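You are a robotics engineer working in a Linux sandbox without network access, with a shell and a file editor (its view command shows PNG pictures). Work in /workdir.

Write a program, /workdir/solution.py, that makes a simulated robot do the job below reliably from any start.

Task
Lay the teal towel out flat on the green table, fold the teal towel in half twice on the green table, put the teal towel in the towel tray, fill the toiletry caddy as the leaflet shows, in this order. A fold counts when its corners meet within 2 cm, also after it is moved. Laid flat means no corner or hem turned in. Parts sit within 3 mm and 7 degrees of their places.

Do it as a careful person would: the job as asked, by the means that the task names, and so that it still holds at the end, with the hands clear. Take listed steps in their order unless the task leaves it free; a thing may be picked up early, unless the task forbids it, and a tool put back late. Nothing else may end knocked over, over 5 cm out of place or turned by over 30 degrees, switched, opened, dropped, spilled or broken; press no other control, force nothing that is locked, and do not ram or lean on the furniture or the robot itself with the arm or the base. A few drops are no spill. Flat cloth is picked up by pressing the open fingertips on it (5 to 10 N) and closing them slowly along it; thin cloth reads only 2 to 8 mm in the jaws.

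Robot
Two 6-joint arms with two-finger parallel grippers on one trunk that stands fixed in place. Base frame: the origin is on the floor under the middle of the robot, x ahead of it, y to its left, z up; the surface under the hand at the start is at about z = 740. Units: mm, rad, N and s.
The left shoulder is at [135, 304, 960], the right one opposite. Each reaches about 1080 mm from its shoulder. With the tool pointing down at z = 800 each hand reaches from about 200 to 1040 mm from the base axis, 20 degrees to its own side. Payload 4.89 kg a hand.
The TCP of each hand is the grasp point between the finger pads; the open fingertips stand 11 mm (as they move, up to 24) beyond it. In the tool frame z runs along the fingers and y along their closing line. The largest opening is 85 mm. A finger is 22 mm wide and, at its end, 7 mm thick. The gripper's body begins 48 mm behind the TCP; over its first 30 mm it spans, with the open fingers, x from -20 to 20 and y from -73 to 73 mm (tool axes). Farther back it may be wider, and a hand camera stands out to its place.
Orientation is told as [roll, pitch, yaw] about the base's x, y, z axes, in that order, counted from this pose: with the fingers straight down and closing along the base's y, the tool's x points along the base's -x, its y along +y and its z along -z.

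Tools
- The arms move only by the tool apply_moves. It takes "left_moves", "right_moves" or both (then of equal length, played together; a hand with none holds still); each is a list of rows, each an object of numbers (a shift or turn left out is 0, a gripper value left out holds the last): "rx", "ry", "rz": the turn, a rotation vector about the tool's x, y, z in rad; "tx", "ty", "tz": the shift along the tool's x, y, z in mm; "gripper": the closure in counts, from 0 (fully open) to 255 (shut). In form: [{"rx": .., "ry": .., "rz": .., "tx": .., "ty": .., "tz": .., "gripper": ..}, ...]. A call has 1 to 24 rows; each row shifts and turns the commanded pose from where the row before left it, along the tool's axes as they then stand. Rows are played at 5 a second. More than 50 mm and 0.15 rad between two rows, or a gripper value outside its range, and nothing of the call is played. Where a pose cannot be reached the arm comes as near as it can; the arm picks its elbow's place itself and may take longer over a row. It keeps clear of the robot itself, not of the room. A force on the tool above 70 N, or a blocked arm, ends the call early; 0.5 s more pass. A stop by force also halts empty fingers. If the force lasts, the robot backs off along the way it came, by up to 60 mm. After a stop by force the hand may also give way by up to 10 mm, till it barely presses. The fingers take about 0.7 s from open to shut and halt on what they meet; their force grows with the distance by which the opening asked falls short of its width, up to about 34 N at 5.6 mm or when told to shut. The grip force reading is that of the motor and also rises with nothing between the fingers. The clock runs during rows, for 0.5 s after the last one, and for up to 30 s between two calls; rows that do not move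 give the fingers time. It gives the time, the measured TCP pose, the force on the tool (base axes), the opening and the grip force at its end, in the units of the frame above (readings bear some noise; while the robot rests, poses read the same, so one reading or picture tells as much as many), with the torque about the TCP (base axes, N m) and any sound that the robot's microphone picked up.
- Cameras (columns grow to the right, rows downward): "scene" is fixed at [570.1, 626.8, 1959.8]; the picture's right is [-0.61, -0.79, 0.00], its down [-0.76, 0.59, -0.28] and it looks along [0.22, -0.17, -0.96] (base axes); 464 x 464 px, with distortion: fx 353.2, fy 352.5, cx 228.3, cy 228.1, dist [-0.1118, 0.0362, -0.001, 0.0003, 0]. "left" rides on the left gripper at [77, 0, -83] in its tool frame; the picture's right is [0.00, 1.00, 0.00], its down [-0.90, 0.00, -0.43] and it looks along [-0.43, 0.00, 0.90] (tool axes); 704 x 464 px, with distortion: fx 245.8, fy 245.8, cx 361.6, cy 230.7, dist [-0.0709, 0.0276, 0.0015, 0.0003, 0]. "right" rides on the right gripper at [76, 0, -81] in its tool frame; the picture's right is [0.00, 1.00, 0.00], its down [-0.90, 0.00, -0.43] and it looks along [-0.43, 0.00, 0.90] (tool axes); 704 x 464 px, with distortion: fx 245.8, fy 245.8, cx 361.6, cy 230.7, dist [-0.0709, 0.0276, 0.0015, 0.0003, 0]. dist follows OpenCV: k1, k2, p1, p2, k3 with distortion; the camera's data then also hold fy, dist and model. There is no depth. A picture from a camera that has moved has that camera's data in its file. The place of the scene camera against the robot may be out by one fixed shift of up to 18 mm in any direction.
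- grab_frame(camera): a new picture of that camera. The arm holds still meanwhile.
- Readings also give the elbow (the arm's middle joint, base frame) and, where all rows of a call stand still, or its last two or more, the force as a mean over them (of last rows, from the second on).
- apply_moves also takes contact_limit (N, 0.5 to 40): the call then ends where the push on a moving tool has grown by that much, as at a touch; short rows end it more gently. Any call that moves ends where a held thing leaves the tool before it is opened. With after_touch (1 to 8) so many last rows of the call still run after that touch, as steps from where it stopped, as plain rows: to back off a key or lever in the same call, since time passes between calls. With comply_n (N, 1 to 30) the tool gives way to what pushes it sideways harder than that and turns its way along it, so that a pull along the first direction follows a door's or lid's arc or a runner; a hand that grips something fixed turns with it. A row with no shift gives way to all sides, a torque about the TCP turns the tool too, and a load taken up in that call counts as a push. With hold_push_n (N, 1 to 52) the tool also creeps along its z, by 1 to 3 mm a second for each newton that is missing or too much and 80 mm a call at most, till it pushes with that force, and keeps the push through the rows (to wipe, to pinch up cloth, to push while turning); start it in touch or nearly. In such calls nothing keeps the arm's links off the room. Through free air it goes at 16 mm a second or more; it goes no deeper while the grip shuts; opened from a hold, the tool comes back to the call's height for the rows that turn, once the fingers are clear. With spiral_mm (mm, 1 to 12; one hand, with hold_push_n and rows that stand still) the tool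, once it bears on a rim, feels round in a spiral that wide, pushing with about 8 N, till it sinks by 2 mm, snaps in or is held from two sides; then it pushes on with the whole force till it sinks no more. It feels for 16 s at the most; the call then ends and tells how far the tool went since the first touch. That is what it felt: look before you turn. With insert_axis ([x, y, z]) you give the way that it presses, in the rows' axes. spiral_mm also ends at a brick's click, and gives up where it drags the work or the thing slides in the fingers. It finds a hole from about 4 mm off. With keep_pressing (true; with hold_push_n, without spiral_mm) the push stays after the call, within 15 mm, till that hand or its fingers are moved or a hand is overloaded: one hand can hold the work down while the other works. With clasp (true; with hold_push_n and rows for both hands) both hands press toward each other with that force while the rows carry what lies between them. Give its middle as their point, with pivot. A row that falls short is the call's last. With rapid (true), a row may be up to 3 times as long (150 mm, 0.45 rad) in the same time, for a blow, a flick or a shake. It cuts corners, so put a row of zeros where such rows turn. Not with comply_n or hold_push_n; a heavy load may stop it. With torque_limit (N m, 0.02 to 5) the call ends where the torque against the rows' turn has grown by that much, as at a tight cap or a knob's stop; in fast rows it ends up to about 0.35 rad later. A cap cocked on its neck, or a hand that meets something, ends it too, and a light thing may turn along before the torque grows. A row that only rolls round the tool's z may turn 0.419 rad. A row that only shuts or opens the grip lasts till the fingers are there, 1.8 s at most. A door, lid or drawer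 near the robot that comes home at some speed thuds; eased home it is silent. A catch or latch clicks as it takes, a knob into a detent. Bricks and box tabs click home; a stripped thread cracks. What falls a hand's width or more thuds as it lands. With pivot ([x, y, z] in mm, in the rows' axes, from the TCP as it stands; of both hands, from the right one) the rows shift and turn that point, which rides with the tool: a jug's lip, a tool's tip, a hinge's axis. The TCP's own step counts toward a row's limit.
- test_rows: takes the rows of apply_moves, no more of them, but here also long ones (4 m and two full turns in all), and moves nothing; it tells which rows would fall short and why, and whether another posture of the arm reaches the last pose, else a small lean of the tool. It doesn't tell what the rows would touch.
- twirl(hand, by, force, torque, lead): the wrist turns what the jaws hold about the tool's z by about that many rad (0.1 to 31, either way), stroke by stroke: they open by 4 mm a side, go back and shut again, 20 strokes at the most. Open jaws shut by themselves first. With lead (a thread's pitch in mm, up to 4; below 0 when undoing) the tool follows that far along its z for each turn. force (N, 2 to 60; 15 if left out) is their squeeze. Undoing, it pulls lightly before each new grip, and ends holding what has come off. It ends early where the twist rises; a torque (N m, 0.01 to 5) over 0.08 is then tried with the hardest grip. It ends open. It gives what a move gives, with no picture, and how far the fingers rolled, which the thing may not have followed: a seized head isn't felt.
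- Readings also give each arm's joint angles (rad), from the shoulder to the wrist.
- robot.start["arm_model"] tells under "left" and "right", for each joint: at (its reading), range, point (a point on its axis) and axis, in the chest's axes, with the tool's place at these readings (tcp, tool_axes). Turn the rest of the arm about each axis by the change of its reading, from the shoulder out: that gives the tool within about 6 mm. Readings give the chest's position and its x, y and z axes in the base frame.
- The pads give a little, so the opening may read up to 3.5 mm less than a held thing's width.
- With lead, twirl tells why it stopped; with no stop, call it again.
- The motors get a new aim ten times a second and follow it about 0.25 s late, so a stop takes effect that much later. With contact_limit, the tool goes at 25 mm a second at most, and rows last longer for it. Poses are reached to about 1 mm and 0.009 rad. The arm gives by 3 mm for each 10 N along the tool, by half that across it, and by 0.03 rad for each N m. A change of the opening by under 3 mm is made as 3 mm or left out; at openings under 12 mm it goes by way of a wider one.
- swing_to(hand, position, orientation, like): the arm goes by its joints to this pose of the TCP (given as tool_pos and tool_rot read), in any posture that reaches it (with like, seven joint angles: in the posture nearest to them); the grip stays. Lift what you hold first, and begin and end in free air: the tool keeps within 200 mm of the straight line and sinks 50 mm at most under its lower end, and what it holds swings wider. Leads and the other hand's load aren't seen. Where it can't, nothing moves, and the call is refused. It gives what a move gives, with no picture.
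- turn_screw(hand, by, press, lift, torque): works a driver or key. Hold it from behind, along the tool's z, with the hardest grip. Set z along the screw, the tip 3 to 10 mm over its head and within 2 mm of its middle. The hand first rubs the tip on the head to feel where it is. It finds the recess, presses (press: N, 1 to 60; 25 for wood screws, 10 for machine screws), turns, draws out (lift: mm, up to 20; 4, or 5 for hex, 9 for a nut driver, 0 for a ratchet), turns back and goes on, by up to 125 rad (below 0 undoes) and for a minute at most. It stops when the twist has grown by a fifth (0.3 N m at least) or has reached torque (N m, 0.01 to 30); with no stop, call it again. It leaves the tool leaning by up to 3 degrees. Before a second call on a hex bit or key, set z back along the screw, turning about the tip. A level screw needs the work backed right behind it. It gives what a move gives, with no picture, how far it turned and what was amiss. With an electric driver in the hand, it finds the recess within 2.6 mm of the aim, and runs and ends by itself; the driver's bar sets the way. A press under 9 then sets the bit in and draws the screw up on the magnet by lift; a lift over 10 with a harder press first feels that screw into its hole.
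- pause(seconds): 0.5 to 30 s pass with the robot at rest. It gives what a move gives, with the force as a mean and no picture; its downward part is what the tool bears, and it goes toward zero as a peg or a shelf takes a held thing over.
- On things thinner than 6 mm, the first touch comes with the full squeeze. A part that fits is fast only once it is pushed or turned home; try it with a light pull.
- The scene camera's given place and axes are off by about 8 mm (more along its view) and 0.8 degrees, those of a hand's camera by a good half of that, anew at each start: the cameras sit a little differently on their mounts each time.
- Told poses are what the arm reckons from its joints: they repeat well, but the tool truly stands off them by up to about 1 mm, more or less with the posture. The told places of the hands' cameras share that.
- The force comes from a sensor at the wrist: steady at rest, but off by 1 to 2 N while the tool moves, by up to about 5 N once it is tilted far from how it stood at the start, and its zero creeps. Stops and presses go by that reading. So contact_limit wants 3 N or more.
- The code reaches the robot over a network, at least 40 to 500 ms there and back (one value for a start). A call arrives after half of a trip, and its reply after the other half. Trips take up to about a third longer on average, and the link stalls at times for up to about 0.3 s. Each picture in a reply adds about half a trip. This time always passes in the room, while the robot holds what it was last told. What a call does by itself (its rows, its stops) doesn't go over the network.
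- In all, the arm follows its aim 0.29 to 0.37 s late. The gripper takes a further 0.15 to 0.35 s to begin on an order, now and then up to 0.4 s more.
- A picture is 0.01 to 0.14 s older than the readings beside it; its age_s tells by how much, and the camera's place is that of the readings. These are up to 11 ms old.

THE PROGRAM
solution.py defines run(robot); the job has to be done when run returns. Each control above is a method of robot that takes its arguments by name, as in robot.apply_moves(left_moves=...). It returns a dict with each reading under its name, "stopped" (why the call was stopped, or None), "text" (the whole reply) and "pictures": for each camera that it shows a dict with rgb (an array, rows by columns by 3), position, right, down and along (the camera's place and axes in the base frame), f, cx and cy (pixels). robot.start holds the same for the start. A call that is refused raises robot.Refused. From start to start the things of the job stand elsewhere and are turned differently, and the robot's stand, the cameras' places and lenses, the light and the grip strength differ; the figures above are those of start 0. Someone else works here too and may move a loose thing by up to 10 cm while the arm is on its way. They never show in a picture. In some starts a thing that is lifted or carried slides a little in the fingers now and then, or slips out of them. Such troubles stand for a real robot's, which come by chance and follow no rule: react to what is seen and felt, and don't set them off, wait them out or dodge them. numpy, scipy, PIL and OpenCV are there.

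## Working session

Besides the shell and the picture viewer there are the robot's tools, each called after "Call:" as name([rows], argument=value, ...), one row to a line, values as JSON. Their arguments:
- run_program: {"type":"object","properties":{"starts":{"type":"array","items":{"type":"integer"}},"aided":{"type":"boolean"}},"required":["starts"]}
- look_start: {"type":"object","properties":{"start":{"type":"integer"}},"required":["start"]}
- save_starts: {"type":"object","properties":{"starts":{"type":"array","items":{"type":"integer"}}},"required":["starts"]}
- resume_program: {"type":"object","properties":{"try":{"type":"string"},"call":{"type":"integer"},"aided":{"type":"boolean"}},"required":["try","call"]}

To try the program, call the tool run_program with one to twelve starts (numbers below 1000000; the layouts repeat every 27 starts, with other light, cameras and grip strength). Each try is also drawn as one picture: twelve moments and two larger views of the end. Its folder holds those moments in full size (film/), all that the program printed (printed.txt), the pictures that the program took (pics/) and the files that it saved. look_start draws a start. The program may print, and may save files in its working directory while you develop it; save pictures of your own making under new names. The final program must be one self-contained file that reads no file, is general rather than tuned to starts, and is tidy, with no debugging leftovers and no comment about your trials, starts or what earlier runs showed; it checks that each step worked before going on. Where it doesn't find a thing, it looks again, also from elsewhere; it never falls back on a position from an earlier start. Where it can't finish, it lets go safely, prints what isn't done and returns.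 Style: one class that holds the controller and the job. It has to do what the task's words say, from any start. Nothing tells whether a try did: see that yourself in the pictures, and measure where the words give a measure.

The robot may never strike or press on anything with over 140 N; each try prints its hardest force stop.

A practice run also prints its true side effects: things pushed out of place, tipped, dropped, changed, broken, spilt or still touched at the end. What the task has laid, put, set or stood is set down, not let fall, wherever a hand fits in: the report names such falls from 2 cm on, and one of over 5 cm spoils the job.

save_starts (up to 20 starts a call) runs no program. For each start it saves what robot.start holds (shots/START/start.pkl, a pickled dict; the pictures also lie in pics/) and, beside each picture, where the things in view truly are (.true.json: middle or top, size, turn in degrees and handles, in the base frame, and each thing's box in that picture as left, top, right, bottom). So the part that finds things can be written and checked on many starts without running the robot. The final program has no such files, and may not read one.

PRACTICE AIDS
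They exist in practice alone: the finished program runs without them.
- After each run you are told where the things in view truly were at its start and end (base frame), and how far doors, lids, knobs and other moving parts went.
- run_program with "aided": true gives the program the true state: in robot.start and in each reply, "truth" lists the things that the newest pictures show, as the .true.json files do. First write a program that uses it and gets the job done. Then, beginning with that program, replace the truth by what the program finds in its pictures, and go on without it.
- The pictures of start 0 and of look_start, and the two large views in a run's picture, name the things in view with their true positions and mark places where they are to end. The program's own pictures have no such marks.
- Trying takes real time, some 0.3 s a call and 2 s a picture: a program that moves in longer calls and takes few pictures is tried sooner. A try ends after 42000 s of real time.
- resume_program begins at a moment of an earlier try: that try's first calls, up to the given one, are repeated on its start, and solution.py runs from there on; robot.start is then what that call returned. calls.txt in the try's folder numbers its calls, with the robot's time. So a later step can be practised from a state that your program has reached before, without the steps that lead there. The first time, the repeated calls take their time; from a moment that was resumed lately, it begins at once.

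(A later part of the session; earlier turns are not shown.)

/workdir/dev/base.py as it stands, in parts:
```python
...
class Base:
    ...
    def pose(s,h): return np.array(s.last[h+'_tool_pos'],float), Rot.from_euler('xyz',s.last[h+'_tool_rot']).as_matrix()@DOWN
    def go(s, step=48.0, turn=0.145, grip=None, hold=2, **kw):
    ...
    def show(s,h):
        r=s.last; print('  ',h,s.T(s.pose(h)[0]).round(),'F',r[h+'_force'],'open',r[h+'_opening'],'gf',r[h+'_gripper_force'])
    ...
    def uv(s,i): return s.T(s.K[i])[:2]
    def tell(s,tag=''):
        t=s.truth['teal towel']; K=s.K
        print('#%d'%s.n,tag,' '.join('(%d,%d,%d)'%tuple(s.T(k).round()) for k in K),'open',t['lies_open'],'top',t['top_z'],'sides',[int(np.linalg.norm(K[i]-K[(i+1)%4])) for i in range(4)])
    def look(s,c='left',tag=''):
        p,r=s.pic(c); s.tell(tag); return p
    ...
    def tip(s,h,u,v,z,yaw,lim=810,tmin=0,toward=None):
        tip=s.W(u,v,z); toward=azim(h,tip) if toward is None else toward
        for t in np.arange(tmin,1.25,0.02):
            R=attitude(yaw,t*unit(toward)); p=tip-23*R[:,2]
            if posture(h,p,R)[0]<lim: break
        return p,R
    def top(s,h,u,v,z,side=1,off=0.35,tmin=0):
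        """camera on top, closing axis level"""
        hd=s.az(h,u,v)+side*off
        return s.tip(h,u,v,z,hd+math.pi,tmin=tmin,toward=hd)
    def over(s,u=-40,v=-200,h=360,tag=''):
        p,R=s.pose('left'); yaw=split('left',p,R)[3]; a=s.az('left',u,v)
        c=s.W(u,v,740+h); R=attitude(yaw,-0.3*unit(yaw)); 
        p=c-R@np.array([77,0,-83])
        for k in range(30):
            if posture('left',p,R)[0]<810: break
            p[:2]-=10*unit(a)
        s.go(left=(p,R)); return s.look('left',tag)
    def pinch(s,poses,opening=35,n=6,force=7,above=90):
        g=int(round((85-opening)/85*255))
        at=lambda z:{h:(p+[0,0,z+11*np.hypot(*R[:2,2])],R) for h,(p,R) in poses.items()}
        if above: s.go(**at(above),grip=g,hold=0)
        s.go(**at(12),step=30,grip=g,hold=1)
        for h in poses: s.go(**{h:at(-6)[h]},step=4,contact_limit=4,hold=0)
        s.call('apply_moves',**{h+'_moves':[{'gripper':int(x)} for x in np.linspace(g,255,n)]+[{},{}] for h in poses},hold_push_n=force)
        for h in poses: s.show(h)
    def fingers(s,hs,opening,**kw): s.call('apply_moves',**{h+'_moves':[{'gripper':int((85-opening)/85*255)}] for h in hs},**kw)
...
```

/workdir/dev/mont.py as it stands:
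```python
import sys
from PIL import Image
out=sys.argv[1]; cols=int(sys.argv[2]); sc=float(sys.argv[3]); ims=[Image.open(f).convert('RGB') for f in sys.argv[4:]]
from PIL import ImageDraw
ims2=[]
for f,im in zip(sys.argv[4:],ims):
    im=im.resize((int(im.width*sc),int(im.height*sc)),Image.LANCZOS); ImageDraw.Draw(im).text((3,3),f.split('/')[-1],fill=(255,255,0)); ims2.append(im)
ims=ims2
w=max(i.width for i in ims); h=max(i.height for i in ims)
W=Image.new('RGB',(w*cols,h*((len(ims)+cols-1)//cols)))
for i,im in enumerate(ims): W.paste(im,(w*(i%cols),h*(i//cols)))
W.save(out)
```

Call:
resume_program(try="008_start0", call=73, aided=true)

```text
start 0: the program ran to its end; ended at 220 s after 39 calls; force stops 0; side effects: none; picture: runs/009_start0/film.png
truly, at the start (base frame, mm): teal towel middle [816.0, 455.0, 764.0], its own corners [[929.0, 456.0, 743.0], [792.0, 402.0, 742.0], [774.0, 332.0, 749.0], [836.0, 606.0, 746.0]], 26% lying open; green table top [958.0, 315.0, 740.0], turned -135.0 degrees; towel tray inside top [1087.0, 709.0, 746.0], turned -140.0 degrees; toiletry caddy middle [656.0, 150.0, 759.0], turned -135.0 degrees; shampoo bottle middle [634.0, 284.0, 787.0], turned -135.0 degrees; conditioner bottle middle [497.0, 162.0, 787.0], turned -158.0 degrees; shower gel bottle middle [578.0, 228.0, 787.0], turned -135.0 degrees; body lotion bottle middle [460.0, 209.0, 787.0], turned -175.0 degrees; soap dish middle [585.0, 333.0, 759.0], turned -135.0 degrees; lavender soap middle [535.0, 383.0, 758.0], turned -135.0 degrees; cotton bud pot middle [533.0, 260.0, 774.0], turned -112.0 degrees; pot lid middle [456.0, 320.0, 757.0], turned -138.0 degrees; lip balm tin middle [400.0, 268.0, 760.0], turned -82.0 degrees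; toiletries board middle [580.0, 226.0, 744.0], turned -135.0 degrees
truly, at the end (base frame, mm): teal towel middle [1091.0, 714.0, 761.0], its own corners [[999.0, 681.0, 749.0], [964.0, 705.0, 749.0], [959.0, 709.0, 754.0], [983.0, 714.0, 770.0]], 26% lying open; green table top [958.0, 315.0, 740.0], turned -135.0 degrees; towel tray inside top [1087.0, 709.0, 746.0], turned -140.0 degrees; toiletry caddy middle [656.0, 150.0, 759.0], turned -135.0 degrees; shampoo bottle middle [634.0, 284.0, 787.0], turned -135.0 degrees; conditioner bottle middle [497.0, 162.0, 787.0], turned -158.0 degrees; shower gel bottle middle [578.0, 228.0, 787.0], turned -135.0 degrees; body lotion bottle middle [460.0, 209.0, 787.0], turned -175.0 degrees; soap dish middle [585.0, 333.0, 759.0], turned -135.0 degrees; lavender soap middle [535.0, 383.0, 758.0], turned -135.0 degrees; cotton bud pot middle [533.0, 260.0, 774.0], turned -112.0 degrees; pot lid middle [456.0, 320.0, 757.0], turned -138.0 degrees; lip balm tin middle [400.0, 268.0, 760.0], turned -82.0 degrees; toiletries board middle [580.0, 226.0, 744.0], turned -135.0 degrees; towel tray middle [1087.0, 709.0, 754.0], turned -140.0 degrees
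ft [-139. -328.  771.] F [0.0, -0.3, 2.0] open 0.0 gf 27.5
   left [-141. -316.  772.] F [-1.3, 1.2, 2.3] open 0.0 gf 27.1
#9 slid (-168,-346,743) (-167,-359,759) (121,-397,743) (124,-364,743) open 0.5 top 761.0 sides [20, 290, 32, 292]
#10 up (-168,-352,743) (-167,-366,759) (121,-397,743) (124,-364,743) open 0.51 top 760.0 sides [21, 289, 32, 292]
#12 trimmed (-168,-352,743) (-167,-366,759) (121,-397,743) (124,-364,743) open 0.51 top 760.0 sides [21, 289, 32, 292]
   left [ 115. -278.  770.] F [-1.7, -0.1, 7.4] open 8.5 gf 19.4
#16 pinched (-156,-353,743) (-154,-368,759) (139,-391,743) (139,-356,745) open 0.5 top 762.0 sides [21, 294, 35, 295]
#18 down (-156,-354,743) (-154,-369,757) (-81,-372,779) (-56,-291,781) open 0.27 top 791.0 sides [20, 76, 85, 123]
   left [-120. -268.  781.] F [-0.2, 0.2, 2.7] open 8.1 gf 18.8
#22 fold2 (-152,-353,743) (-151,-371,752) (-150,-380,757) (-130,-344,763) open 0.27 top 790.0 sides [20, 10, 42, 31]
   left [ -86. -354.  777.] F [-1.4, -0.6, 7.5] open 8.7 gf 33.4
#27 pinched4 (-152,-361,743) (-143,-380,752) (-132,-380,775) (-124,-345,773) open 0.26 top 791.0 sides [23, 25, 36, 43]
   off left [-0.4 -0.5 -4.2] posture [6.1897e+02 2.3000e-01 5.6000e-01 1.2550e+03]
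#28 lifted (-79,-324,936) (-139,-284,986) (-141,-270,1001) (-122,-237,1003) open 0.1 top 1003.0 sides [87, 20, 38, 117]
   left [ -86. -254. 1009.] F [-0.8, 0.4, -1.1] open 8.5 gf 33.8
#29  (-85,-322,934) (-139,-284,986) (-141,-270,1002) (-122,-237,1003) open 0.1 top 1003.0 sides [84, 21, 38, 116]
[ 369.81684656 -187.38329701  746.        ]
#31  (-76,-321,932) (-139,-284,985) (-142,-269,1001) (-122,-238,1003) open 0.1 top 1003.0 sides [90, 21, 37, 118]
#32 over tray (293,-124,939) (303,-143,948) (292,-136,965) (301,-116,985) open 0.1 top 1021.0 sides [22, 21, 30, 47]
#33  (293,-124,939) (303,-143,948) (292,-136,965) (301,-116,985) open 0.1 top 1017.0 sides [22, 21, 30, 47]
#34 down (289,-231,749) (288,-274,749) (288,-279,769) (305,-255,783) open 0.25 top 791.0 sides [43, 20, 32, 44]
   left [ 338. -265.  795.] F [-0.7, -0.6, 0.1] open 7.6 gf 31.8
#35  (289,-231,749) (288,-274,749) (287,-279,769) (304,-255,783) open 0.25 top 792.0 sides [43, 20, 32, 43]
   off left [ -2.5  -0.5 -24.6] posture [8.23190e+02 4.70000e-01 3.20000e-01 1.08625e+03]
#37 released (288,-230,749) (280,-272,749) (279,-278,754) (300,-264,770) open 0.26 top 780.0 sides [42, 8, 29, 42]
#39 tray (288,-230,749) (280,-272,749) (279,-278,754) (300,-264,770) open 0.26 top 780.0 sides [42, 8, 29, 42]
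```

```bash
cd /workdir; head -8 runs/009_start0/printed.txt; P=runs/009_start0/pics; python3 dev/mont.py pics/a.png 3 0.72 $(ls $P/*.png | grep -v scene | tail -8)
```

```text
#1  (-169,-356,743) (-167,-371,759) (121,-402,743) (124,-370,743) open 0.51 top 760.0 sides [21, 289, 32, 293]
   left [  96. -347.  772.] F [-0.4, 0.0, 2.0] open 0.0 gf 26.8
   left [  96. -323.  772.] F [-1.6, 1.1, 2.3] open 0.0 gf 26.8
#5 slid (-167,-358,743) (-165,-373,759) (126,-375,743) (123,-345,743) open 0.49 top 773.0 sides [21, 291, 29, 290]
#6 up (-167,-358,743) (-165,-373,759) (122,-395,743) (125,-363,743) open 0.51 top 760.0 sides [21, 288, 32, 292]
   left [-139. -328.  771.] F [0.0, -0.3, 2.0] open 0.0 gf 27.5
   left [-141. -316.  772.] F [-1.3, 1.2, 2.3] open 0.0 gf 27.1
#9 slid (-168,-346,743) (-167,-359,759) (121,-397,743) (124,-364,743) open 0.5 top 761.0 sides [20, 290, 32, 292]
```

View /workdir/pics/a.png

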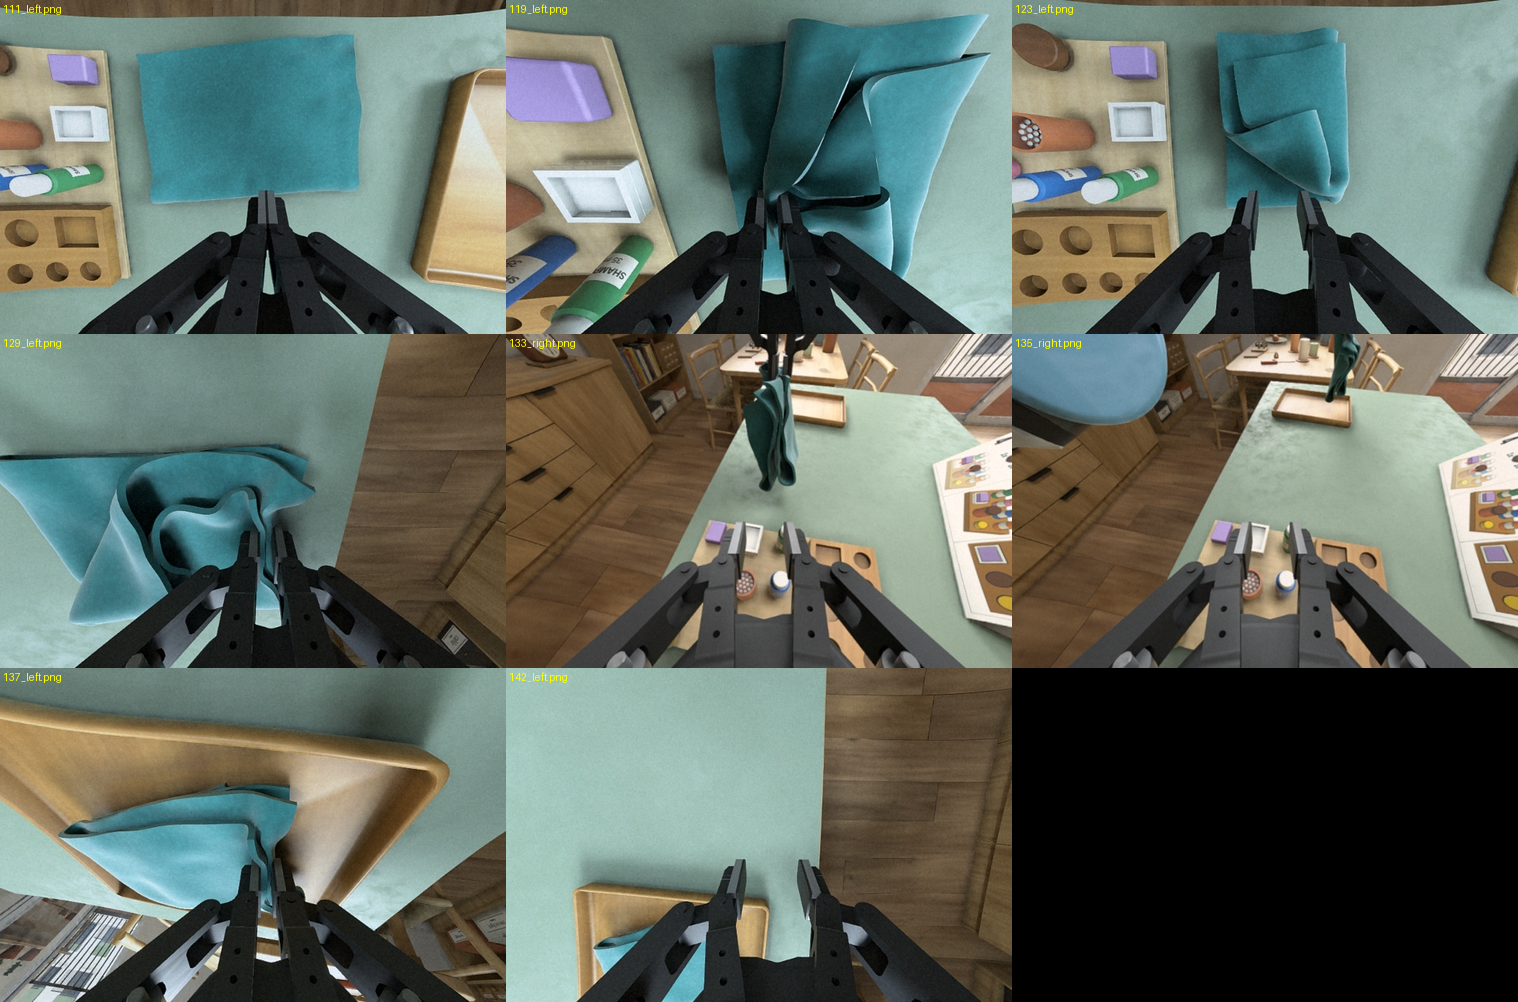

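```bash
cd /workdir; cat >> dev/base.py <<'EOF'
    def Rt(s,u,v,z,t=0): return s.top('right',u,v,z,off=0.05,tmin=t)
    def Lv(s,u,v,z,cam=0.0):
        """left hand, camera toward table azimuth cam (0: +u, pi/2: +v)"""
        return s.tip('left',u,v,z,math.pi/4-cam+math.pi)
    def zlay(s,ul,ur,v0,length,d,layers,bl,br,il,ir,off_l,off_r,zend):
        ell=length-d
        both=lambda v,z,t=0.0:dict(left=s.Lv(ul,v,741+z),right=s.Rt(ur,v,741+z,t))
        s.both([both(v0-5,ell+25,0.5)],step=35,hold=4); s.tell('hang'); s.show('left')
        sm=length/2-15
        s.both([both(v0+10,ell,0.5),both(v0+40,ell-25,0.5),both(v0+sm+15,ell-sm+5,0.4)],step=25,hold=0); s.tell('half')
        yc=sm+15; b_=ell-sm+5
        def arc(ph,a): return yc-a*math.sin(ph), zend+(b_-zend)*math.cos(ph)
        s.both([both(v0+y,z,0.3) for y,z in (arc(p,yc-d) for p in (0.25,0.5,0.75))],step=25); s.look('left','arc'); s.look('right')
        tl,tr=s.uv(bl)+off_l,s.uv(br)+off_r
        path=[]
        for k,ph in enumerate((0.95,1.15,1.3,1.45,math.pi/2)):
            y,z=arc(ph,yc-d); f=min(1,(k+1)/3)
            ql=np.array([ul,v0+y])+f*(tl-[ul,v0+d]); qr=np.array([ur,v0+y])+f*(tr-[ur,v0+d])
            path.append(dict(left=s.Lv(*ql,741+z),right=s.Rt(*qr,741+z)))
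        s.both(path,step=15); s.tell('down'); s.show('left'); s.show('right'); s.look('left')
        s.fingers(['left','right'],45); s.tell('open')
        s.go(**{h:(s.pose(h)[0]+[0,0,90],None) for h in ('left','right')},step=25,hold=0); s.tell('up')
        print('ERR left',(s.uv(il)-s.uv(bl)).round(),'right',(s.uv(ir)-s.uv(br)).round())
EOF
cat > dev/e8.py <<'EOF'
def run(robot):
    b=Base(robot); b.tell()
    k=[b.uv(i) for i in range(4)]
    sr=k[0]+[16,10]; sl=k[3]+[-16,10]
    b.pinch({'right':b.Rt(*sr,741),'left':b.Lv(*sl,741)},opening=35); b.tell('pinched')
    ur=-172; ul=ur+np.linalg.norm(sl-sr)-3
    b.both([dict(right=b.Rt(*(sr+[0,30]),820),left=b.Lv(*(sl+[0,30]),820)),dict(right=b.Rt(ur,-250,1050,0.4),left=b.Lv(ul,-250,1050))],step=35,hold=0)
    b.zlay(ul,ur,-305,410,28,1,2,1,3,0,np.array([-16,26]),np.array([16,26]),15)
    b.go(right=b.Rt(-300,-100,950,0.2))
    b.over(u=-20,v=-200,h=280,tag='fold1')
EOF
cat dev/base.py dev/e8.py > solution.py
```

```text
(no output)
```

Call:
resume_program(try="007_start0", call=60, aided=true)

```text
start 0: the program ran to its end; ended at 155 s after 20 calls; force stops 0; side effects: none; picture: runs/010_start0/film.png
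truly, at the start (base frame, mm): teal towel middle [816.0, 455.0, 764.0], its own corners [[929.0, 456.0, 743.0], [792.0, 402.0, 742.0], [774.0, 332.0, 749.0], [836.0, 606.0, 746.0]], 26% lying open; green table top [958.0, 315.0, 740.0], turned -135.0 degrees; towel tray inside top [1087.0, 709.0, 746.0], turned -140.0 degrees; toiletry caddy middle [656.0, 150.0, 759.0], turned -135.0 degrees; shampoo bottle middle [634.0, 284.0, 787.0], turned -135.0 degrees; conditioner bottle middle [497.0, 162.0, 787.0], turned -158.0 degrees; shower gel bottle middle [578.0, 228.0, 787.0], turned -135.0 degrees; body lotion bottle middle [460.0, 209.0, 787.0], turned -175.0 degrees; soap dish middle [585.0, 333.0, 759.0], turned -135.0 degrees; lavender soap middle [535.0, 383.0, 758.0], turned -135.0 degrees; cotton bud pot middle [533.0, 260.0, 774.0], turned -112.0 degrees; pot lid middle [456.0, 320.0, 757.0], turned -138.0 degrees; lip balm tin middle [400.0, 268.0, 760.0], turned -82.0 degrees; toiletries board middle [580.0, 226.0, 744.0], turned -135.0 degrees
truly, at the end (base frame, mm): teal towel middle [771.0, 446.0, 746.0], its own corners [[588.0, 417.0, 743.0], [612.0, 394.0, 745.0], [812.0, 612.0, 743.0], [788.0, 631.0, 743.0]], 54% lying open; green table top [958.0, 315.0, 740.0], turned -135.0 degrees; towel tray inside top [1087.0, 709.0, 746.0], turned -140.0 degrees; toiletry caddy middle [656.0, 150.0, 759.0], turned -135.0 degrees; shampoo bottle middle [634.0, 284.0, 787.0], turned -135.0 degrees; conditioner bottle middle [497.0, 162.0, 787.0], turned -158.0 degrees; shower gel bottle middle [578.0, 228.0, 787.0], turned -135.0 degrees; body lotion bottle middle [460.0, 209.0, 787.0], turned -175.0 degrees; soap dish middle [585.0, 333.0, 759.0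], turned -135.0 degrees; lavender soap middle [535.0, 383.0, 758.0], turned -135.0 degrees; cotton bud pot middle [533.0, 260.0, 774.0], turned -112.0 degrees; pot lid middle [456.0, 320.0, 757.0], turned -138.0 degrees; lip balm tin middle [400.0, 268.0, 760.0], turned -82.0 degrees; toiletries board middle [580.0, 226.0, 744.0], turned -135.0 degrees; caddy leaflet middle [1043.0, 43.0, 873.0], turned -149.0 degrees
#1  (-169,-360,744) (-153,50,743) (136,44,746) (127,-366,743) open 0.99 top 748.0 sides [410, 289, 409, 295]
   right [-161. -346.  768.] F [1.6, 0.5, 7.0] open 3.9 gf 33.2
   left [ 111. -354.  767.] F [0.0, -1.5, 7.8] open 3.9 gf 33.6
#7 pinched (-162,-346,743) (-158,39,743) (139,34,746) (128,-356,742) open 0.99 top 755.0 sides [384, 296, 389, 290]
   off right [ 0.6 -0.6 -5. ] posture [ 8.09410e+02  7.60000e-01 -2.96000e+00  1.23115e+03]
#9 hang (-183,-308,1141) (-185,-328,760) (106,-317,755) (105,-312,1145) open 0.07 top 1159.0 sides [381, 291, 390, 288]
   left [  89. -311. 1170.] F [-0.2, -0.1, -0.4] open 3.9 gf 34.3
#10 half (-185,-100,934) (-188,-298,751) (107,-314,746) (105,-101,938) open 0.53 top 951.0 sides [270, 296, 286, 289]
#12 arc (-185,-218,886) (-188,-298,751) (107,-314,746) (107,-221,887) open 0.47 top 900.0 sides [156, 296, 168, 291]
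#13  (-185,-218,886) (-188,-298,751) (107,-314,746) (107,-221,886) open 0.47 top 900.0 sides [156, 296, 167, 291]
#14 down (-185,-270,755) (-189,-298,751) (106,-313,743) (108,-289,754) open 0.47 top 768.0 sides [28, 295, 25, 294]
   left [  91. -288.  779.] F [-0.8, -1.1, 1.8] open 3.9 gf 33.5
   right [-179. -271.  780.] F [1.1, 1.5, 3.6] open 3.7 gf 33.7
#15  (-185,-270,755) (-189,-298,751) (106,-313,743) (108,-289,754) open 0.47 top 768.0 sides [28, 295, 25, 294]
#16 open (-184,-290,767) (-188,-298,751) (106,-314,743) (104,-303,782) open 0.49 top 782.0 sides [18, 294, 40, 288]
#17 up (-190,-334,743) (-189,-301,745) (107,-313,743) (103,-344,743) open 0.54 top 764.0 sides [33, 295, 30, 292]
ERR left [ -4. -30.] right [ -1. -33.]
#20 fold1 (-190,-334,743) (-189,-301,745) (107,-313,743) (103,-344,743) open 0.54 top 764.0 sides [33, 295, 30, 292]
```

```bash
cd /workdir; ls; ls dev runs; cat dev/base.py
```

```text
dev
pics
runs
shots
solution.py
start0
dev:
base.py
e1.py
e2.py
e3.py
e4.py
e5.py
e6.py
e7.py
e8.py
last.sh
map.py
mont.py
vis.py

runs:
002_start2
003_start0
004_start0
005_start0
006_start0
007_start0
008_start0
009_start0
010_start0
import math, time, pickle, json
import numpy as np, cv2
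from scipy.spatial.transform import Rotation as Rot
DOWN = np.diag([-1.0, 1.0, -1.0]); UP=np.array([0,0,1.0])
def wrap(a): return (a+math.pi)%(2*math.pi)-math.pi
def unit(a): return np.array([math.cos(a),math.sin(a)])
def attitude(yaw, lean=(0,0)):
    return (Rot.from_rotvec([lean[1],-lean[0],0])*Rot.from_rotvec([0,0,yaw])).as_matrix()@DOWN
BASES={'left':np.array([60.,420.,960.]),'right':np.array([60.,-420.,960.])}
def posture(h,p,R):
    """stretch (max 817), arm azimuth, wrist turn, height of wrist 1"""
    W=np.array(p,float)-242*R[:,2]-BASES[h]; rin=math.sqrt(max(W[0]**2+W[1]**2-134**2,1))
    a=math.atan2(W[1],W[0])+(1 if h=='left' else -1)*math.atan2(134,rin)
    e=np.r_[unit(a),0]; n=np.array([-e[1],e[0],0]); ax=np.cross(R[:,2],n); ax/=np.linalg.norm(ax)
    w=math.atan2(np.cross(ax,-R[:,0])@-R[:,2],-ax@R[:,0])
    return math.hypot(rin-100*ax@e, W[2]-100*ax[2]), a, w, 960+W[2]-100*ax[2]
def split(h,p,R):
    z=R[:,2]; s=np.hypot(z[0],z[1]); lean=z[:2]*(math.atan2(s,-z[2])/s) if s>1e-9 else np.zeros(2)
    M=attitude(0,lean)@DOWN; M=M.T@R@DOWN; yaw=math.atan2(M[1,0],M[0,0]); _,a,w,_=posture(h,p,R)
    return np.r_[p,a+w+wrap(yaw-a-w),lean]
def azim(h,p): return math.atan2(p[1]-BASES[h][1],p[0]-BASES[h][0])
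class Base:
    verbose=False
    def __init__(s, robot):
        s.robot = robot; s.last = robot.start; s.n=0; s.truth={}
        p,r=s.pic('scene')
        s.C=np.array(s.truth['green table']['top'][:2]); s.U=np.array([1,1])/2**.5; s.V=np.array([1,-1])/2**.5
    def pose(s,h): return np.array(s.last[h+'_tool_pos'],float), Rot.from_euler('xyz',s.last[h+'_tool_rot']).as_matrix()@DOWN
    def go(s, step=48.0, turn=0.145, grip=None, hold=2, **kw):
        paths = {h: kw.pop(h) for h in ('left','right') if h in kw}
        for h in paths:
            if isinstance(paths[h], tuple): paths[h]=[paths[h]]
        n = len(next(iter(paths.values())))
        rows = {h: [] for h in paths}; cur = {h: s.pose(h) for h in paths}
        for i in range(n):
            ends={}; k=1
            for h in paths:
                p,R=paths[h][i]; R=cur[h][1] if R is None else R; p=np.array(p,float)
                a,b=split(h,*cur[h]),split(h,p,R); ends[h]=a,b; d=b-a
                k=max(k,math.ceil(np.linalg.norm(d[:3])/step),math.ceil(np.linalg.norm(d[3:])/turn))
            for h,(a,b) in ends.items():
                for j in range(1,k+1):
                    q=a+(b-a)*j/k; p,R=q[:3],attitude(q[3],q[4:]); p0,R0=cur[h]
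                    row=dict(zip(('tx','ty','tz','rx','ry','rz'),map(float,np.r_[R0.T@(p-p0),Rot.from_matrix(R0.T@R).as_rotvec()])))
                    if grip is not None: row['gripper']=int(grip)
                    rows[h].append(row); cur[h]=p,R
        for h in paths: rows[h]+= [{} for _ in range(hold)]
        N=len(next(iter(rows.values())))
        for a in range(0,N,24):
            s.call('apply_moves', **{h+'_moves': rows[h][a:a+24] for h in paths}, **kw)
            if s.last['stopped']: break
        for h in paths:
            e=s.pose(h)[0]-cur[h][0]
            if np.linalg.norm(e)>4 and 'contact_limit' not in kw: print('   off',h,e.round(1),'posture',np.round(posture(h,*cur[h]),2))
        return s.last
    def call(s,name,**kw):
        t=time.time(); r=getattr(s.robot,name)(**kw); s.n+=1
        if 'left_tool_pos' in r:
            s.last=r; extra=r['text'].split('chest axes')[-1].split('\n')[1:]
            if extra and 'changed by as much' not in extra[0]: print('  #%d'%s.n,'stopped=',r['stopped'] is not None,' | '.join(extra)[:300])
        for t_ in r.get('truth') or []: s.truth[t_['name']]=t_
        if s.verbose: print(f'#{s.n}',name,'t',r.get('time'),'real %.1f'%(time.time()-t))
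        return r
    def pic(s,c):
        r=s.call('grab_frame',camera=c); return r['pictures'][c], r
    def show(s,h):
        r=s.last; print('  ',h,s.T(s.pose(h)[0]).round(),'F',r[h+'_force'],'open',r[h+'_opening'],'gf',r[h+'_gripper_force'])
    def W(s,u,v,z): return np.r_[s.C+u*s.U+v*s.V,z]
    def T(s,p): return np.array([(p[:2]-s.C)@s.U,(p[:2]-s.C)@s.V,p[2]])
    @property
    def K(s): return np.array(s.truth['teal towel']['own_corners'])
    def uv(s,i): return s.T(s.K[i])[:2]
    def tell(s,tag=''):
        t=s.truth['teal towel']; K=s.K
        print('#%d'%s.n,tag,' '.join('(%d,%d,%d)'%tuple(s.T(k).round()) for k in K),'open',t['lies_open'],'top',t['top_z'],'sides',[int(np.linalg.norm(K[i]-K[(i+1)%4])) for i in range(4)])
    def look(s,c='left',tag=''):
        p,r=s.pic(c); s.tell(tag); return p
    def az(s,h,u,v): return azim(h,s.W(u,v,0))
    def tip(s,h,u,v,z,yaw,lim=810,tmin=0,toward=None):
        tip=s.W(u,v,z); toward=azim(h,tip) if toward is None else toward
        for t in np.arange(tmin,1.25,0.02):
            R=attitude(yaw,t*unit(toward)); p=tip-23*R[:,2]
            if posture(h,p,R)[0]<lim: break
        return p,R
    def top(s,h,u,v,z,side=1,off=0.35,tmin=0):
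        """camera on top, closing axis level"""
        hd=s.az(h,u,v)+side*off
        return s.tip(h,u,v,z,hd+math.pi,tmin=tmin,toward=hd)
    def over(s,u=-40,v=-200,h=360,tag=''):
        p,R=s.pose('left'); yaw=split('left',p,R)[3]; a=s.az('left',u,v)
        c=s.W(u,v,740+h); R=attitude(yaw,-0.3*unit(yaw)); 
        p=c-R@np.array([77,0,-83])
        for k in range(30):
            if posture('left',p,R)[0]<810: break
            p[:2]-=10*unit(a)
        s.go(left=(p,R)); return s.look('left',tag)
    def pinch(s,poses,opening=35,n=6,force=7,above=90):
        g=int(round((85-opening)/85*255))
        at=lambda z:{h:(p+[0,0,z+11*np.hypot(*R[:2,2])],R) for h,(p,R) in poses.items()}
        if above: s.go(**at(above),grip=g,hold=0)
        s.go(**at(12),step=30,grip=g,hold=1)
        for h in poses: s.go(**{h:at(-6)[h]},step=4,contact_limit=4,hold=0)
        s.call('apply_moves',**{h+'_moves':[{'gripper':int(x)} for x in np.linspace(g,255,n)]+[{},{}] for h in poses},hold_push_n=force)
        for h in poses: s.show(h)
    def fingers(s,hs,opening,**kw): s.call('apply_moves',**{h+'_moves':[{'gripper':int((85-opening)/85*255)}] for h in hs},**kw)
    def release(s,hs,opening=30,up=60):
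        s.fingers(hs,opening); s.go(**{h:(s.pose(h)[0]+[0,0,up],None) for h in hs},step=25,hold=0)
    def both(s,path,**kw): return s.go(**{h:[p[h] for p in path] for h in path[0]},**kw)
    def Rt(s,u,v,z,t=0): return s.top('right',u,v,z,off=0.05,tmin=t)
    def Lv(s,u,v,z,cam=0.0):
        """left hand, camera toward table azimuth cam (0: +u, pi/2: +v)"""
        return s.tip('left',u,v,z,math.pi/4-cam+math.pi)
    def zlay(s,ul,ur,v0,length,d,layers,bl,br,il,ir,off_l,off_r,zend):
        ell=length-d
        both=lambda v,z,t=0.0:dict(left=s.Lv(ul,v,741+z),right=s.Rt(ur,v,741+z,t))
        s.both([both(v0-5,ell+25,0.5)],step=35,hold=4); s.tell('hang'); s.show('left')
        sm=length/2-15
        s.both([both(v0+10,ell,0.5),both(v0+40,ell-25,0.5),both(v0+sm+15,ell-sm+5,0.4)],step=25,hold=0); s.tell('half')
        yc=sm+15; b_=ell-sm+5
        def arc(ph,a): return yc-a*math.sin(ph), zend+(b_-zend)*math.cos(ph)
        s.both([both(v0+y,z,0.3) for y,z in (arc(p,yc-d) for p in (0.25,0.5,0.75))],step=25); s.look('left','arc'); s.look('right')
        tl,tr=s.uv(bl)+off_l,s.uv(br)+off_r
        path=[]
        for k,ph in enumerate((0.95,1.15,1.3,1.45,math.pi/2)):
            y,z=arc(ph,yc-d); f=min(1,(k+1)/3)
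            ql=np.array([ul,v0+y])+f*(tl-[ul,v0+d]); qr=np.array([ur,v0+y])+f*(tr-[ur,v0+d])
            path.append(dict(left=s.Lv(*ql,741+z),right=s.Rt(*qr,741+z)))
        s.both(path,step=15); s.tell('down'); s.show('left'); s.show('right'); s.look('left')
        s.fingers(['left','right'],45); s.tell('open')
        s.go(**{h:(s.pose(h)[0]+[0,0,90],None) for h in ('left','right')},step=25,hold=0); s.tell('up')
        print('ERR left',(s.uv(il)-s.uv(bl)).round(),'right',(s.uv(ir)-s.uv(br)).round())
```

```bash
cd /workdir; cat dev/e5.py; echo ------; cat dev/e8.py; echo -----; cat dev/vis.py; cat dev/last.sh dev/mont.py
```

```text
def run(robot):
    b=Base(robot); b.tell()
    yl=split('left',*b.pose('left'))[3]
    b.go(left=b.tip('left',-70,-260,1260,yl),step=20,hold=5); b.tell()
    u,v,z=b.T(b.K[0])
    R=lambda u,v,z,t=0:b.top('right',u,v,z,off=0.05,tmin=t)
    b.go(right=R(u-50,v+7,z+30,1.15),grip=60); b.look('right')
    b.go(right=R(u+22,v-3,z+8,1.15),step=20); b.look('right')
    b.fingers(['right'],0); b.show('right'); b.look('right','grasped')
    ur,ul=-150,115
    def both(v,z,t=0): return dict(left=b.tip('left',ul,v,z,yl),right=R(ur,v,z,t))
    b.both([dict(left=b.tip('left',20,-230,1230,yl),right=R(-140,-230,1080,1.0)),both(-150,1190,0.9),both(-80,1190,0.8)],step=30,hold=4)
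    b.show('left'); b.show('right'); b.look('scene','hang')
    b.both([both(-80,1150,.8),both(-120,1090,.6),both(-400,810,0.4),both(-470,790,.4)],step=30)
    b.look('scene','down')
    b.release(['left','right'],up=100)
    b.go(right=R(-420,-200,1060,0.5),left=b.tip('left',50,-300,950,yl))
    b.over(u=0,v=-250,tag='laid')
    i,j=sorted([1,2],key=lambda i:b.uv(i)[0]); (u0,v0),(u1,v1)=b.uv(i),b.uv(j)
    L=lambda u,v,z,t=0:b.top('left',u,v,z,off=-0.1,tmin=t)
    b.pinch({'right':R(u0+13,v0-13,741),'left':L(u1-13,v1-13,741)})
    b.look('left','pinched')
    def both(v,z,t=0): return dict(left=L(ul+7,v,z),right=R(ur,v,z,t))
    b.both([both(-120,820),both(-300,1050),both(-450,1100),both(-450,1000)],step=35,hold=3)
    b.look('scene','hang2')
    b.both([both(-400,900),both(-250,800),both(20,770),both(30,746)],step=30); b.tell('down')
    b.release(['left','right'],up=100)
    b.go(right=R(-420,-200,1060,0.5),left=L(50,-100,950))
    b.over(u=0,v=-170,tag='laid2')
------
def run(robot):
    b=Base(robot); b.tell()
    k=[b.uv(i) for i in range(4)]
    sr=k[0]+[16,10]; sl=k[3]+[-16,10]
    b.pinch({'right':b.Rt(*sr,741),'left':b.Lv(*sl,741)},opening=35); b.tell('pinched')
    ur=-172; ul=ur+np.linalg.norm(sl-sr)-3
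    b.both([dict(right=b.Rt(*(sr+[0,30]),820),left=b.Lv(*(sl+[0,30]),820)),dict(right=b.Rt(ur,-250,1050,0.4),left=b.Lv(ul,-250,1050))],step=35,hold=0)
    b.zlay(ul,ur,-305,410,28,1,2,1,3,0,np.array([-16,26]),np.array([16,26]),15)
    b.go(right=b.Rt(-300,-100,950,0.2))
    b.over(u=-20,v=-200,h=280,tag='fold1')
-----
import numpy as np, cv2, json, pickle
from PIL import Image
def loadpic(png):
    d=json.load(open(png[:-4]+'.json')); d={k:(np.array(v,float) if isinstance(v,list) else v) for k,v in d.items()}
    d['rgb']=np.array(Image.open(png).convert('RGB')); return d
def project(pic,P):
    d=np.asarray(P,float)-pic['position']; z=d@pic['along']; x=d@pic['right']/z; y=d@pic['down']/z
    k1,k2,p1,p2,k3=pic['dist']; r2=x*x+y*y; g=1+k1*r2+k2*r2*r2+k3*r2**3
    xd=x*g+2*p1*x*y+p2*(r2+2*x*x); yd=y*g+p1*(r2+2*y*y)+2*p2*x*y
    out=np.stack([pic['cx']+pic['f']*xd,pic['cy']+pic['fy']*yd],-1); out[(z<=1)|(r2>4)]=-1e4; return out
def ortho(pic,C,u0,u1,v0,v1,res,z=740):
    u,v=np.meshgrid(np.arange(u0,u1,res),np.arange(v1,v0,-res)); s=2**-.5
    P=np.stack([C[0]+(u+v)*s,C[1]+(u-v)*s,np.full(u.shape,z)],-1)[:, ::-1]
    q=project(pic,P).astype(np.float32); return cv2.remap(pic['rgb'],q[...,0],q[...,1],cv2.INTER_CUBIC)
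def truth(i):
    T={}
    for c in ['scene','left','right']:
        for t in json.load(open(f'/workdir/shots/{i}/pics/000_{c}.true.json'))['things']: T[t['name']]=t
    return T
#!/bin/bash
# montage of the hand pictures of the newest run
R=${1:-$(ls -d /workdir/runs/* | tail -1)}; cols=${2:-2}; sc=${3:-0.8}
python3 /workdir/dev/mont.py /workdir/pics/a.png $cols $sc $(ls $R/pics/*.png | grep -v 000_ | grep -v "00[12]_scene")
import sys
from PIL import Image
out=sys.argv[1]; cols=int(sys.argv[2]); sc=float(sys.argv[3]); ims=[Image.open(f).convert('RGB') for f in sys.argv[4:]]
from PIL import ImageDraw
ims2=[]
for f,im in zip(sys.argv[4:],ims):
    im=im.resize((int(im.width*sc),int(im.height*sc)),Image.LANCZOS); ImageDraw.Draw(im).text((3,3),f.split('/')[-1],fill=(255,255,0)); ims2.append(im)
ims=ims2
w=max(i.width for i in ims); h=max(i.height for i in ims)
W=Image.new('RGB',(w*cols,h*((len(ims)+cols-1)//cols)))
for i,im in enumerate(ims): W.paste(im,(w*(i%cols),h*(i//cols)))
W.save(out)
```

```bash
cd /workdir; cat runs/010_start0/printed.txt; ls runs/010_start0 runs/010_start0/pics; bash dev/last.sh runs/010_start0 2 0.9; cat shots/0/pics/000_scene.true.json | head -c 6000
```

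```text
#1  (-169,-360,744) (-153,50,743) (136,44,746) (127,-366,743) open 0.99 top 748.0 sides [410, 289, 409, 295]
   right [-161. -346.  768.] F [1.6, 0.5, 7.0] open 3.9 gf 33.2
   left [ 111. -354.  767.] F [0.0, -1.5, 7.8] open 3.9 gf 33.6
#7 pinched (-162,-346,743) (-158,39,743) (139,34,746) (128,-356,742) open 0.99 top 755.0 sides [384, 296, 389, 290]
   off right [ 0.6 -0.6 -5. ] posture [ 8.09410e+02  7.60000e-01 -2.96000e+00  1.23115e+03]
#9 hang (-183,-308,1141) (-185,-328,760) (106,-317,755) (105,-312,1145) open 0.07 top 1159.0 sides [381, 291, 390, 288]
   left [  89. -311. 1170.] F [-0.2, -0.1, -0.4] open 3.9 gf 34.3
#10 half (-185,-100,934) (-188,-298,751) (107,-314,746) (105,-101,938) open 0.53 top 951.0 sides [270, 296, 286, 289]
#12 arc (-185,-218,886) (-188,-298,751) (107,-314,746) (107,-221,887) open 0.47 top 900.0 sides [156, 296, 168, 291]
#13  (-185,-218,886) (-188,-298,751) (107,-314,746) (107,-221,886) open 0.47 top 900.0 sides [156, 296, 167, 291]
#14 down (-185,-270,755) (-189,-298,751) (106,-313,743) (108,-289,754) open 0.47 top 768.0 sides [28, 295, 25, 294]
   left [  91. -288.  779.] F [-0.8, -1.1, 1.8] open 3.9 gf 33.5
   right [-179. -271.  780.] F [1.1, 1.5, 3.6] open 3.7 gf 33.7
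#15  (-185,-270,755) (-189,-298,751) (106,-313,743) (108,-289,754) open 0.47 top 768.0 sides [28, 295, 25, 294]
#16 open (-184,-290,767) (-188,-298,751) (106,-314,743) (104,-303,782) open 0.49 top 782.0 sides [18, 294, 40, 288]
#17 up (-190,-334,743) (-189,-301,745) (107,-313,743) (103,-344,743) open 0.54 top 764.0 sides [33, 295, 30, 292]
ERR left [ -4. -30.] right [ -1. -33.]
#20 fold1 (-190,-334,743) (-189,-301,745) (107,-313,743) (103,-344,743) open 0.54 top 764.0 sides [33, 295, 30, 292]
runs/010_start0:
calls.txt
film
film.png
pics
printed.txt
solution.py

runs/010_start0/pics:
080_left.json
080_left.png
081_scene.json
081_scene.png
095_left.json
095_left.png
096_right.json
096_right.png
098_left.json
098_left.png
104_left.json
104_left.png
{"time_s": 0.0, "things": [{"name": "teal towel", "centre": [816.0, 455.0, 764.0], "corners": [[929.0, 456.0, 743.0], [836.0, 606.0, 746.0], [707.0, 436.0, 759.0], [774.0, 332.0, 749.0]], "top_z": 808.0, "own_corners": [[929.0, 456.0, 743.0], [792.0, 402.0, 742.0], [774.0, 332.0, 749.0], [836.0, 606.0, 746.0]], "lies_open": 0.26, "box": [184, 211, 258, 269]}, {"name": "green table", "top": [958.0, 315.0, 740.0], "size": [1280.0, 830.0], "yaw": -135.0}, {"name": "towel tray inside", "top": [1087.0, 709.0, 746.0], "size": [228.0, 288.0], "yaw": -140.0}, {"name": "toiletry caddy", "centre": [656.0, 150.0, 759.0], "size": [200.0, 122.0, 20.0], "yaw": -135.0, "tilt": 0, "foot_top_z": [749.0, 769.0], "box": [288, 199, 347, 241]}, {"name": "shampoo bottle", "centre": [634.0, 284.0, 787.0], "size": [30.0, 30.0, 77.0], "yaw": -135.0, "tilt": 0, "foot_top_z": [749.0, 826.0], "box": [289, 240, 301, 252]}, {"name": "conditioner bottle", "centre": [497.0, 162.0, 787.0], "size": [30.0, 30.0, 77.0], "yaw": -158.0, "tilt": 0, "foot_top_z": [749.0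, 826.0], "box": [340, 249, 355, 261]}, {"name": "shower gel bottle", "centre": [578.0, 228.0, 787.0], "size": [30.0, 30.0, 77.0], "yaw": -135.0, "tilt": 0, "foot_top_z": [749.0, 826.0], "box": [311, 242, 325, 255]}, {"name": "body lotion bottle", "centre": [460.0, 209.0, 787.0], "size": [30.0, 30.0, 77.0], "yaw": -175.0, "tilt": 0, "foot_top_z": [749.0, 826.0], "box": [338, 267, 352, 278]}, {"name": "soap dish", "centre": [585.0, 333.0, 759.0], "size": [58.0, 46.0, 20.0], "yaw": -135.0, "tilt": 0, "foot_top_z": [749.0, 769.0], "box": [283, 259, 302, 275]}, {"name": "lavender soap", "centre": [535.0, 383.0, 758.0], "size": [44.0, 32.0, 19.0], "yaw": -135.0, "tilt": 0, "foot_top_z": [749.0, 768.0], "box": [284, 282, 298, 293]}, {"name": "cotton bud pot", "centre": [533.0, 260.0, 774.0], "size": [40.0, 40.0, 50.0], "yaw": -112.0, "tilt": 0, "foot_top_z": [749.0, 799.0], "box": [311, 258, 326, 272]}, {"name": "pot lid", "centre": [456.0, 320.0, 757.0], "size": [42.0, 42.0, 17.0], "yaw": -138.0, "tilt": 0, "foot_top_z": [749.0, 766.0], "box": [313, 288, 326, 301]}, {"name": "lip balm tin", "centre": [400.0, 268.0, 760.0], "size": [34.0, 34.0, 23.0], "yaw": -82.0, "tilt": 0, "foot_top_z": [749.0, 772.0], "box": [336, 293, 348, 303]}, {"name": "toiletries board", "centre": [580.0, 226.0, 744.0], "size": [220.0, 345.0, 9.0], "yaw": -135.0, "tilt": 0, "foot_top_z": [740.0, 749.0], "box": [280, 200, 348, 303]}]}
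```

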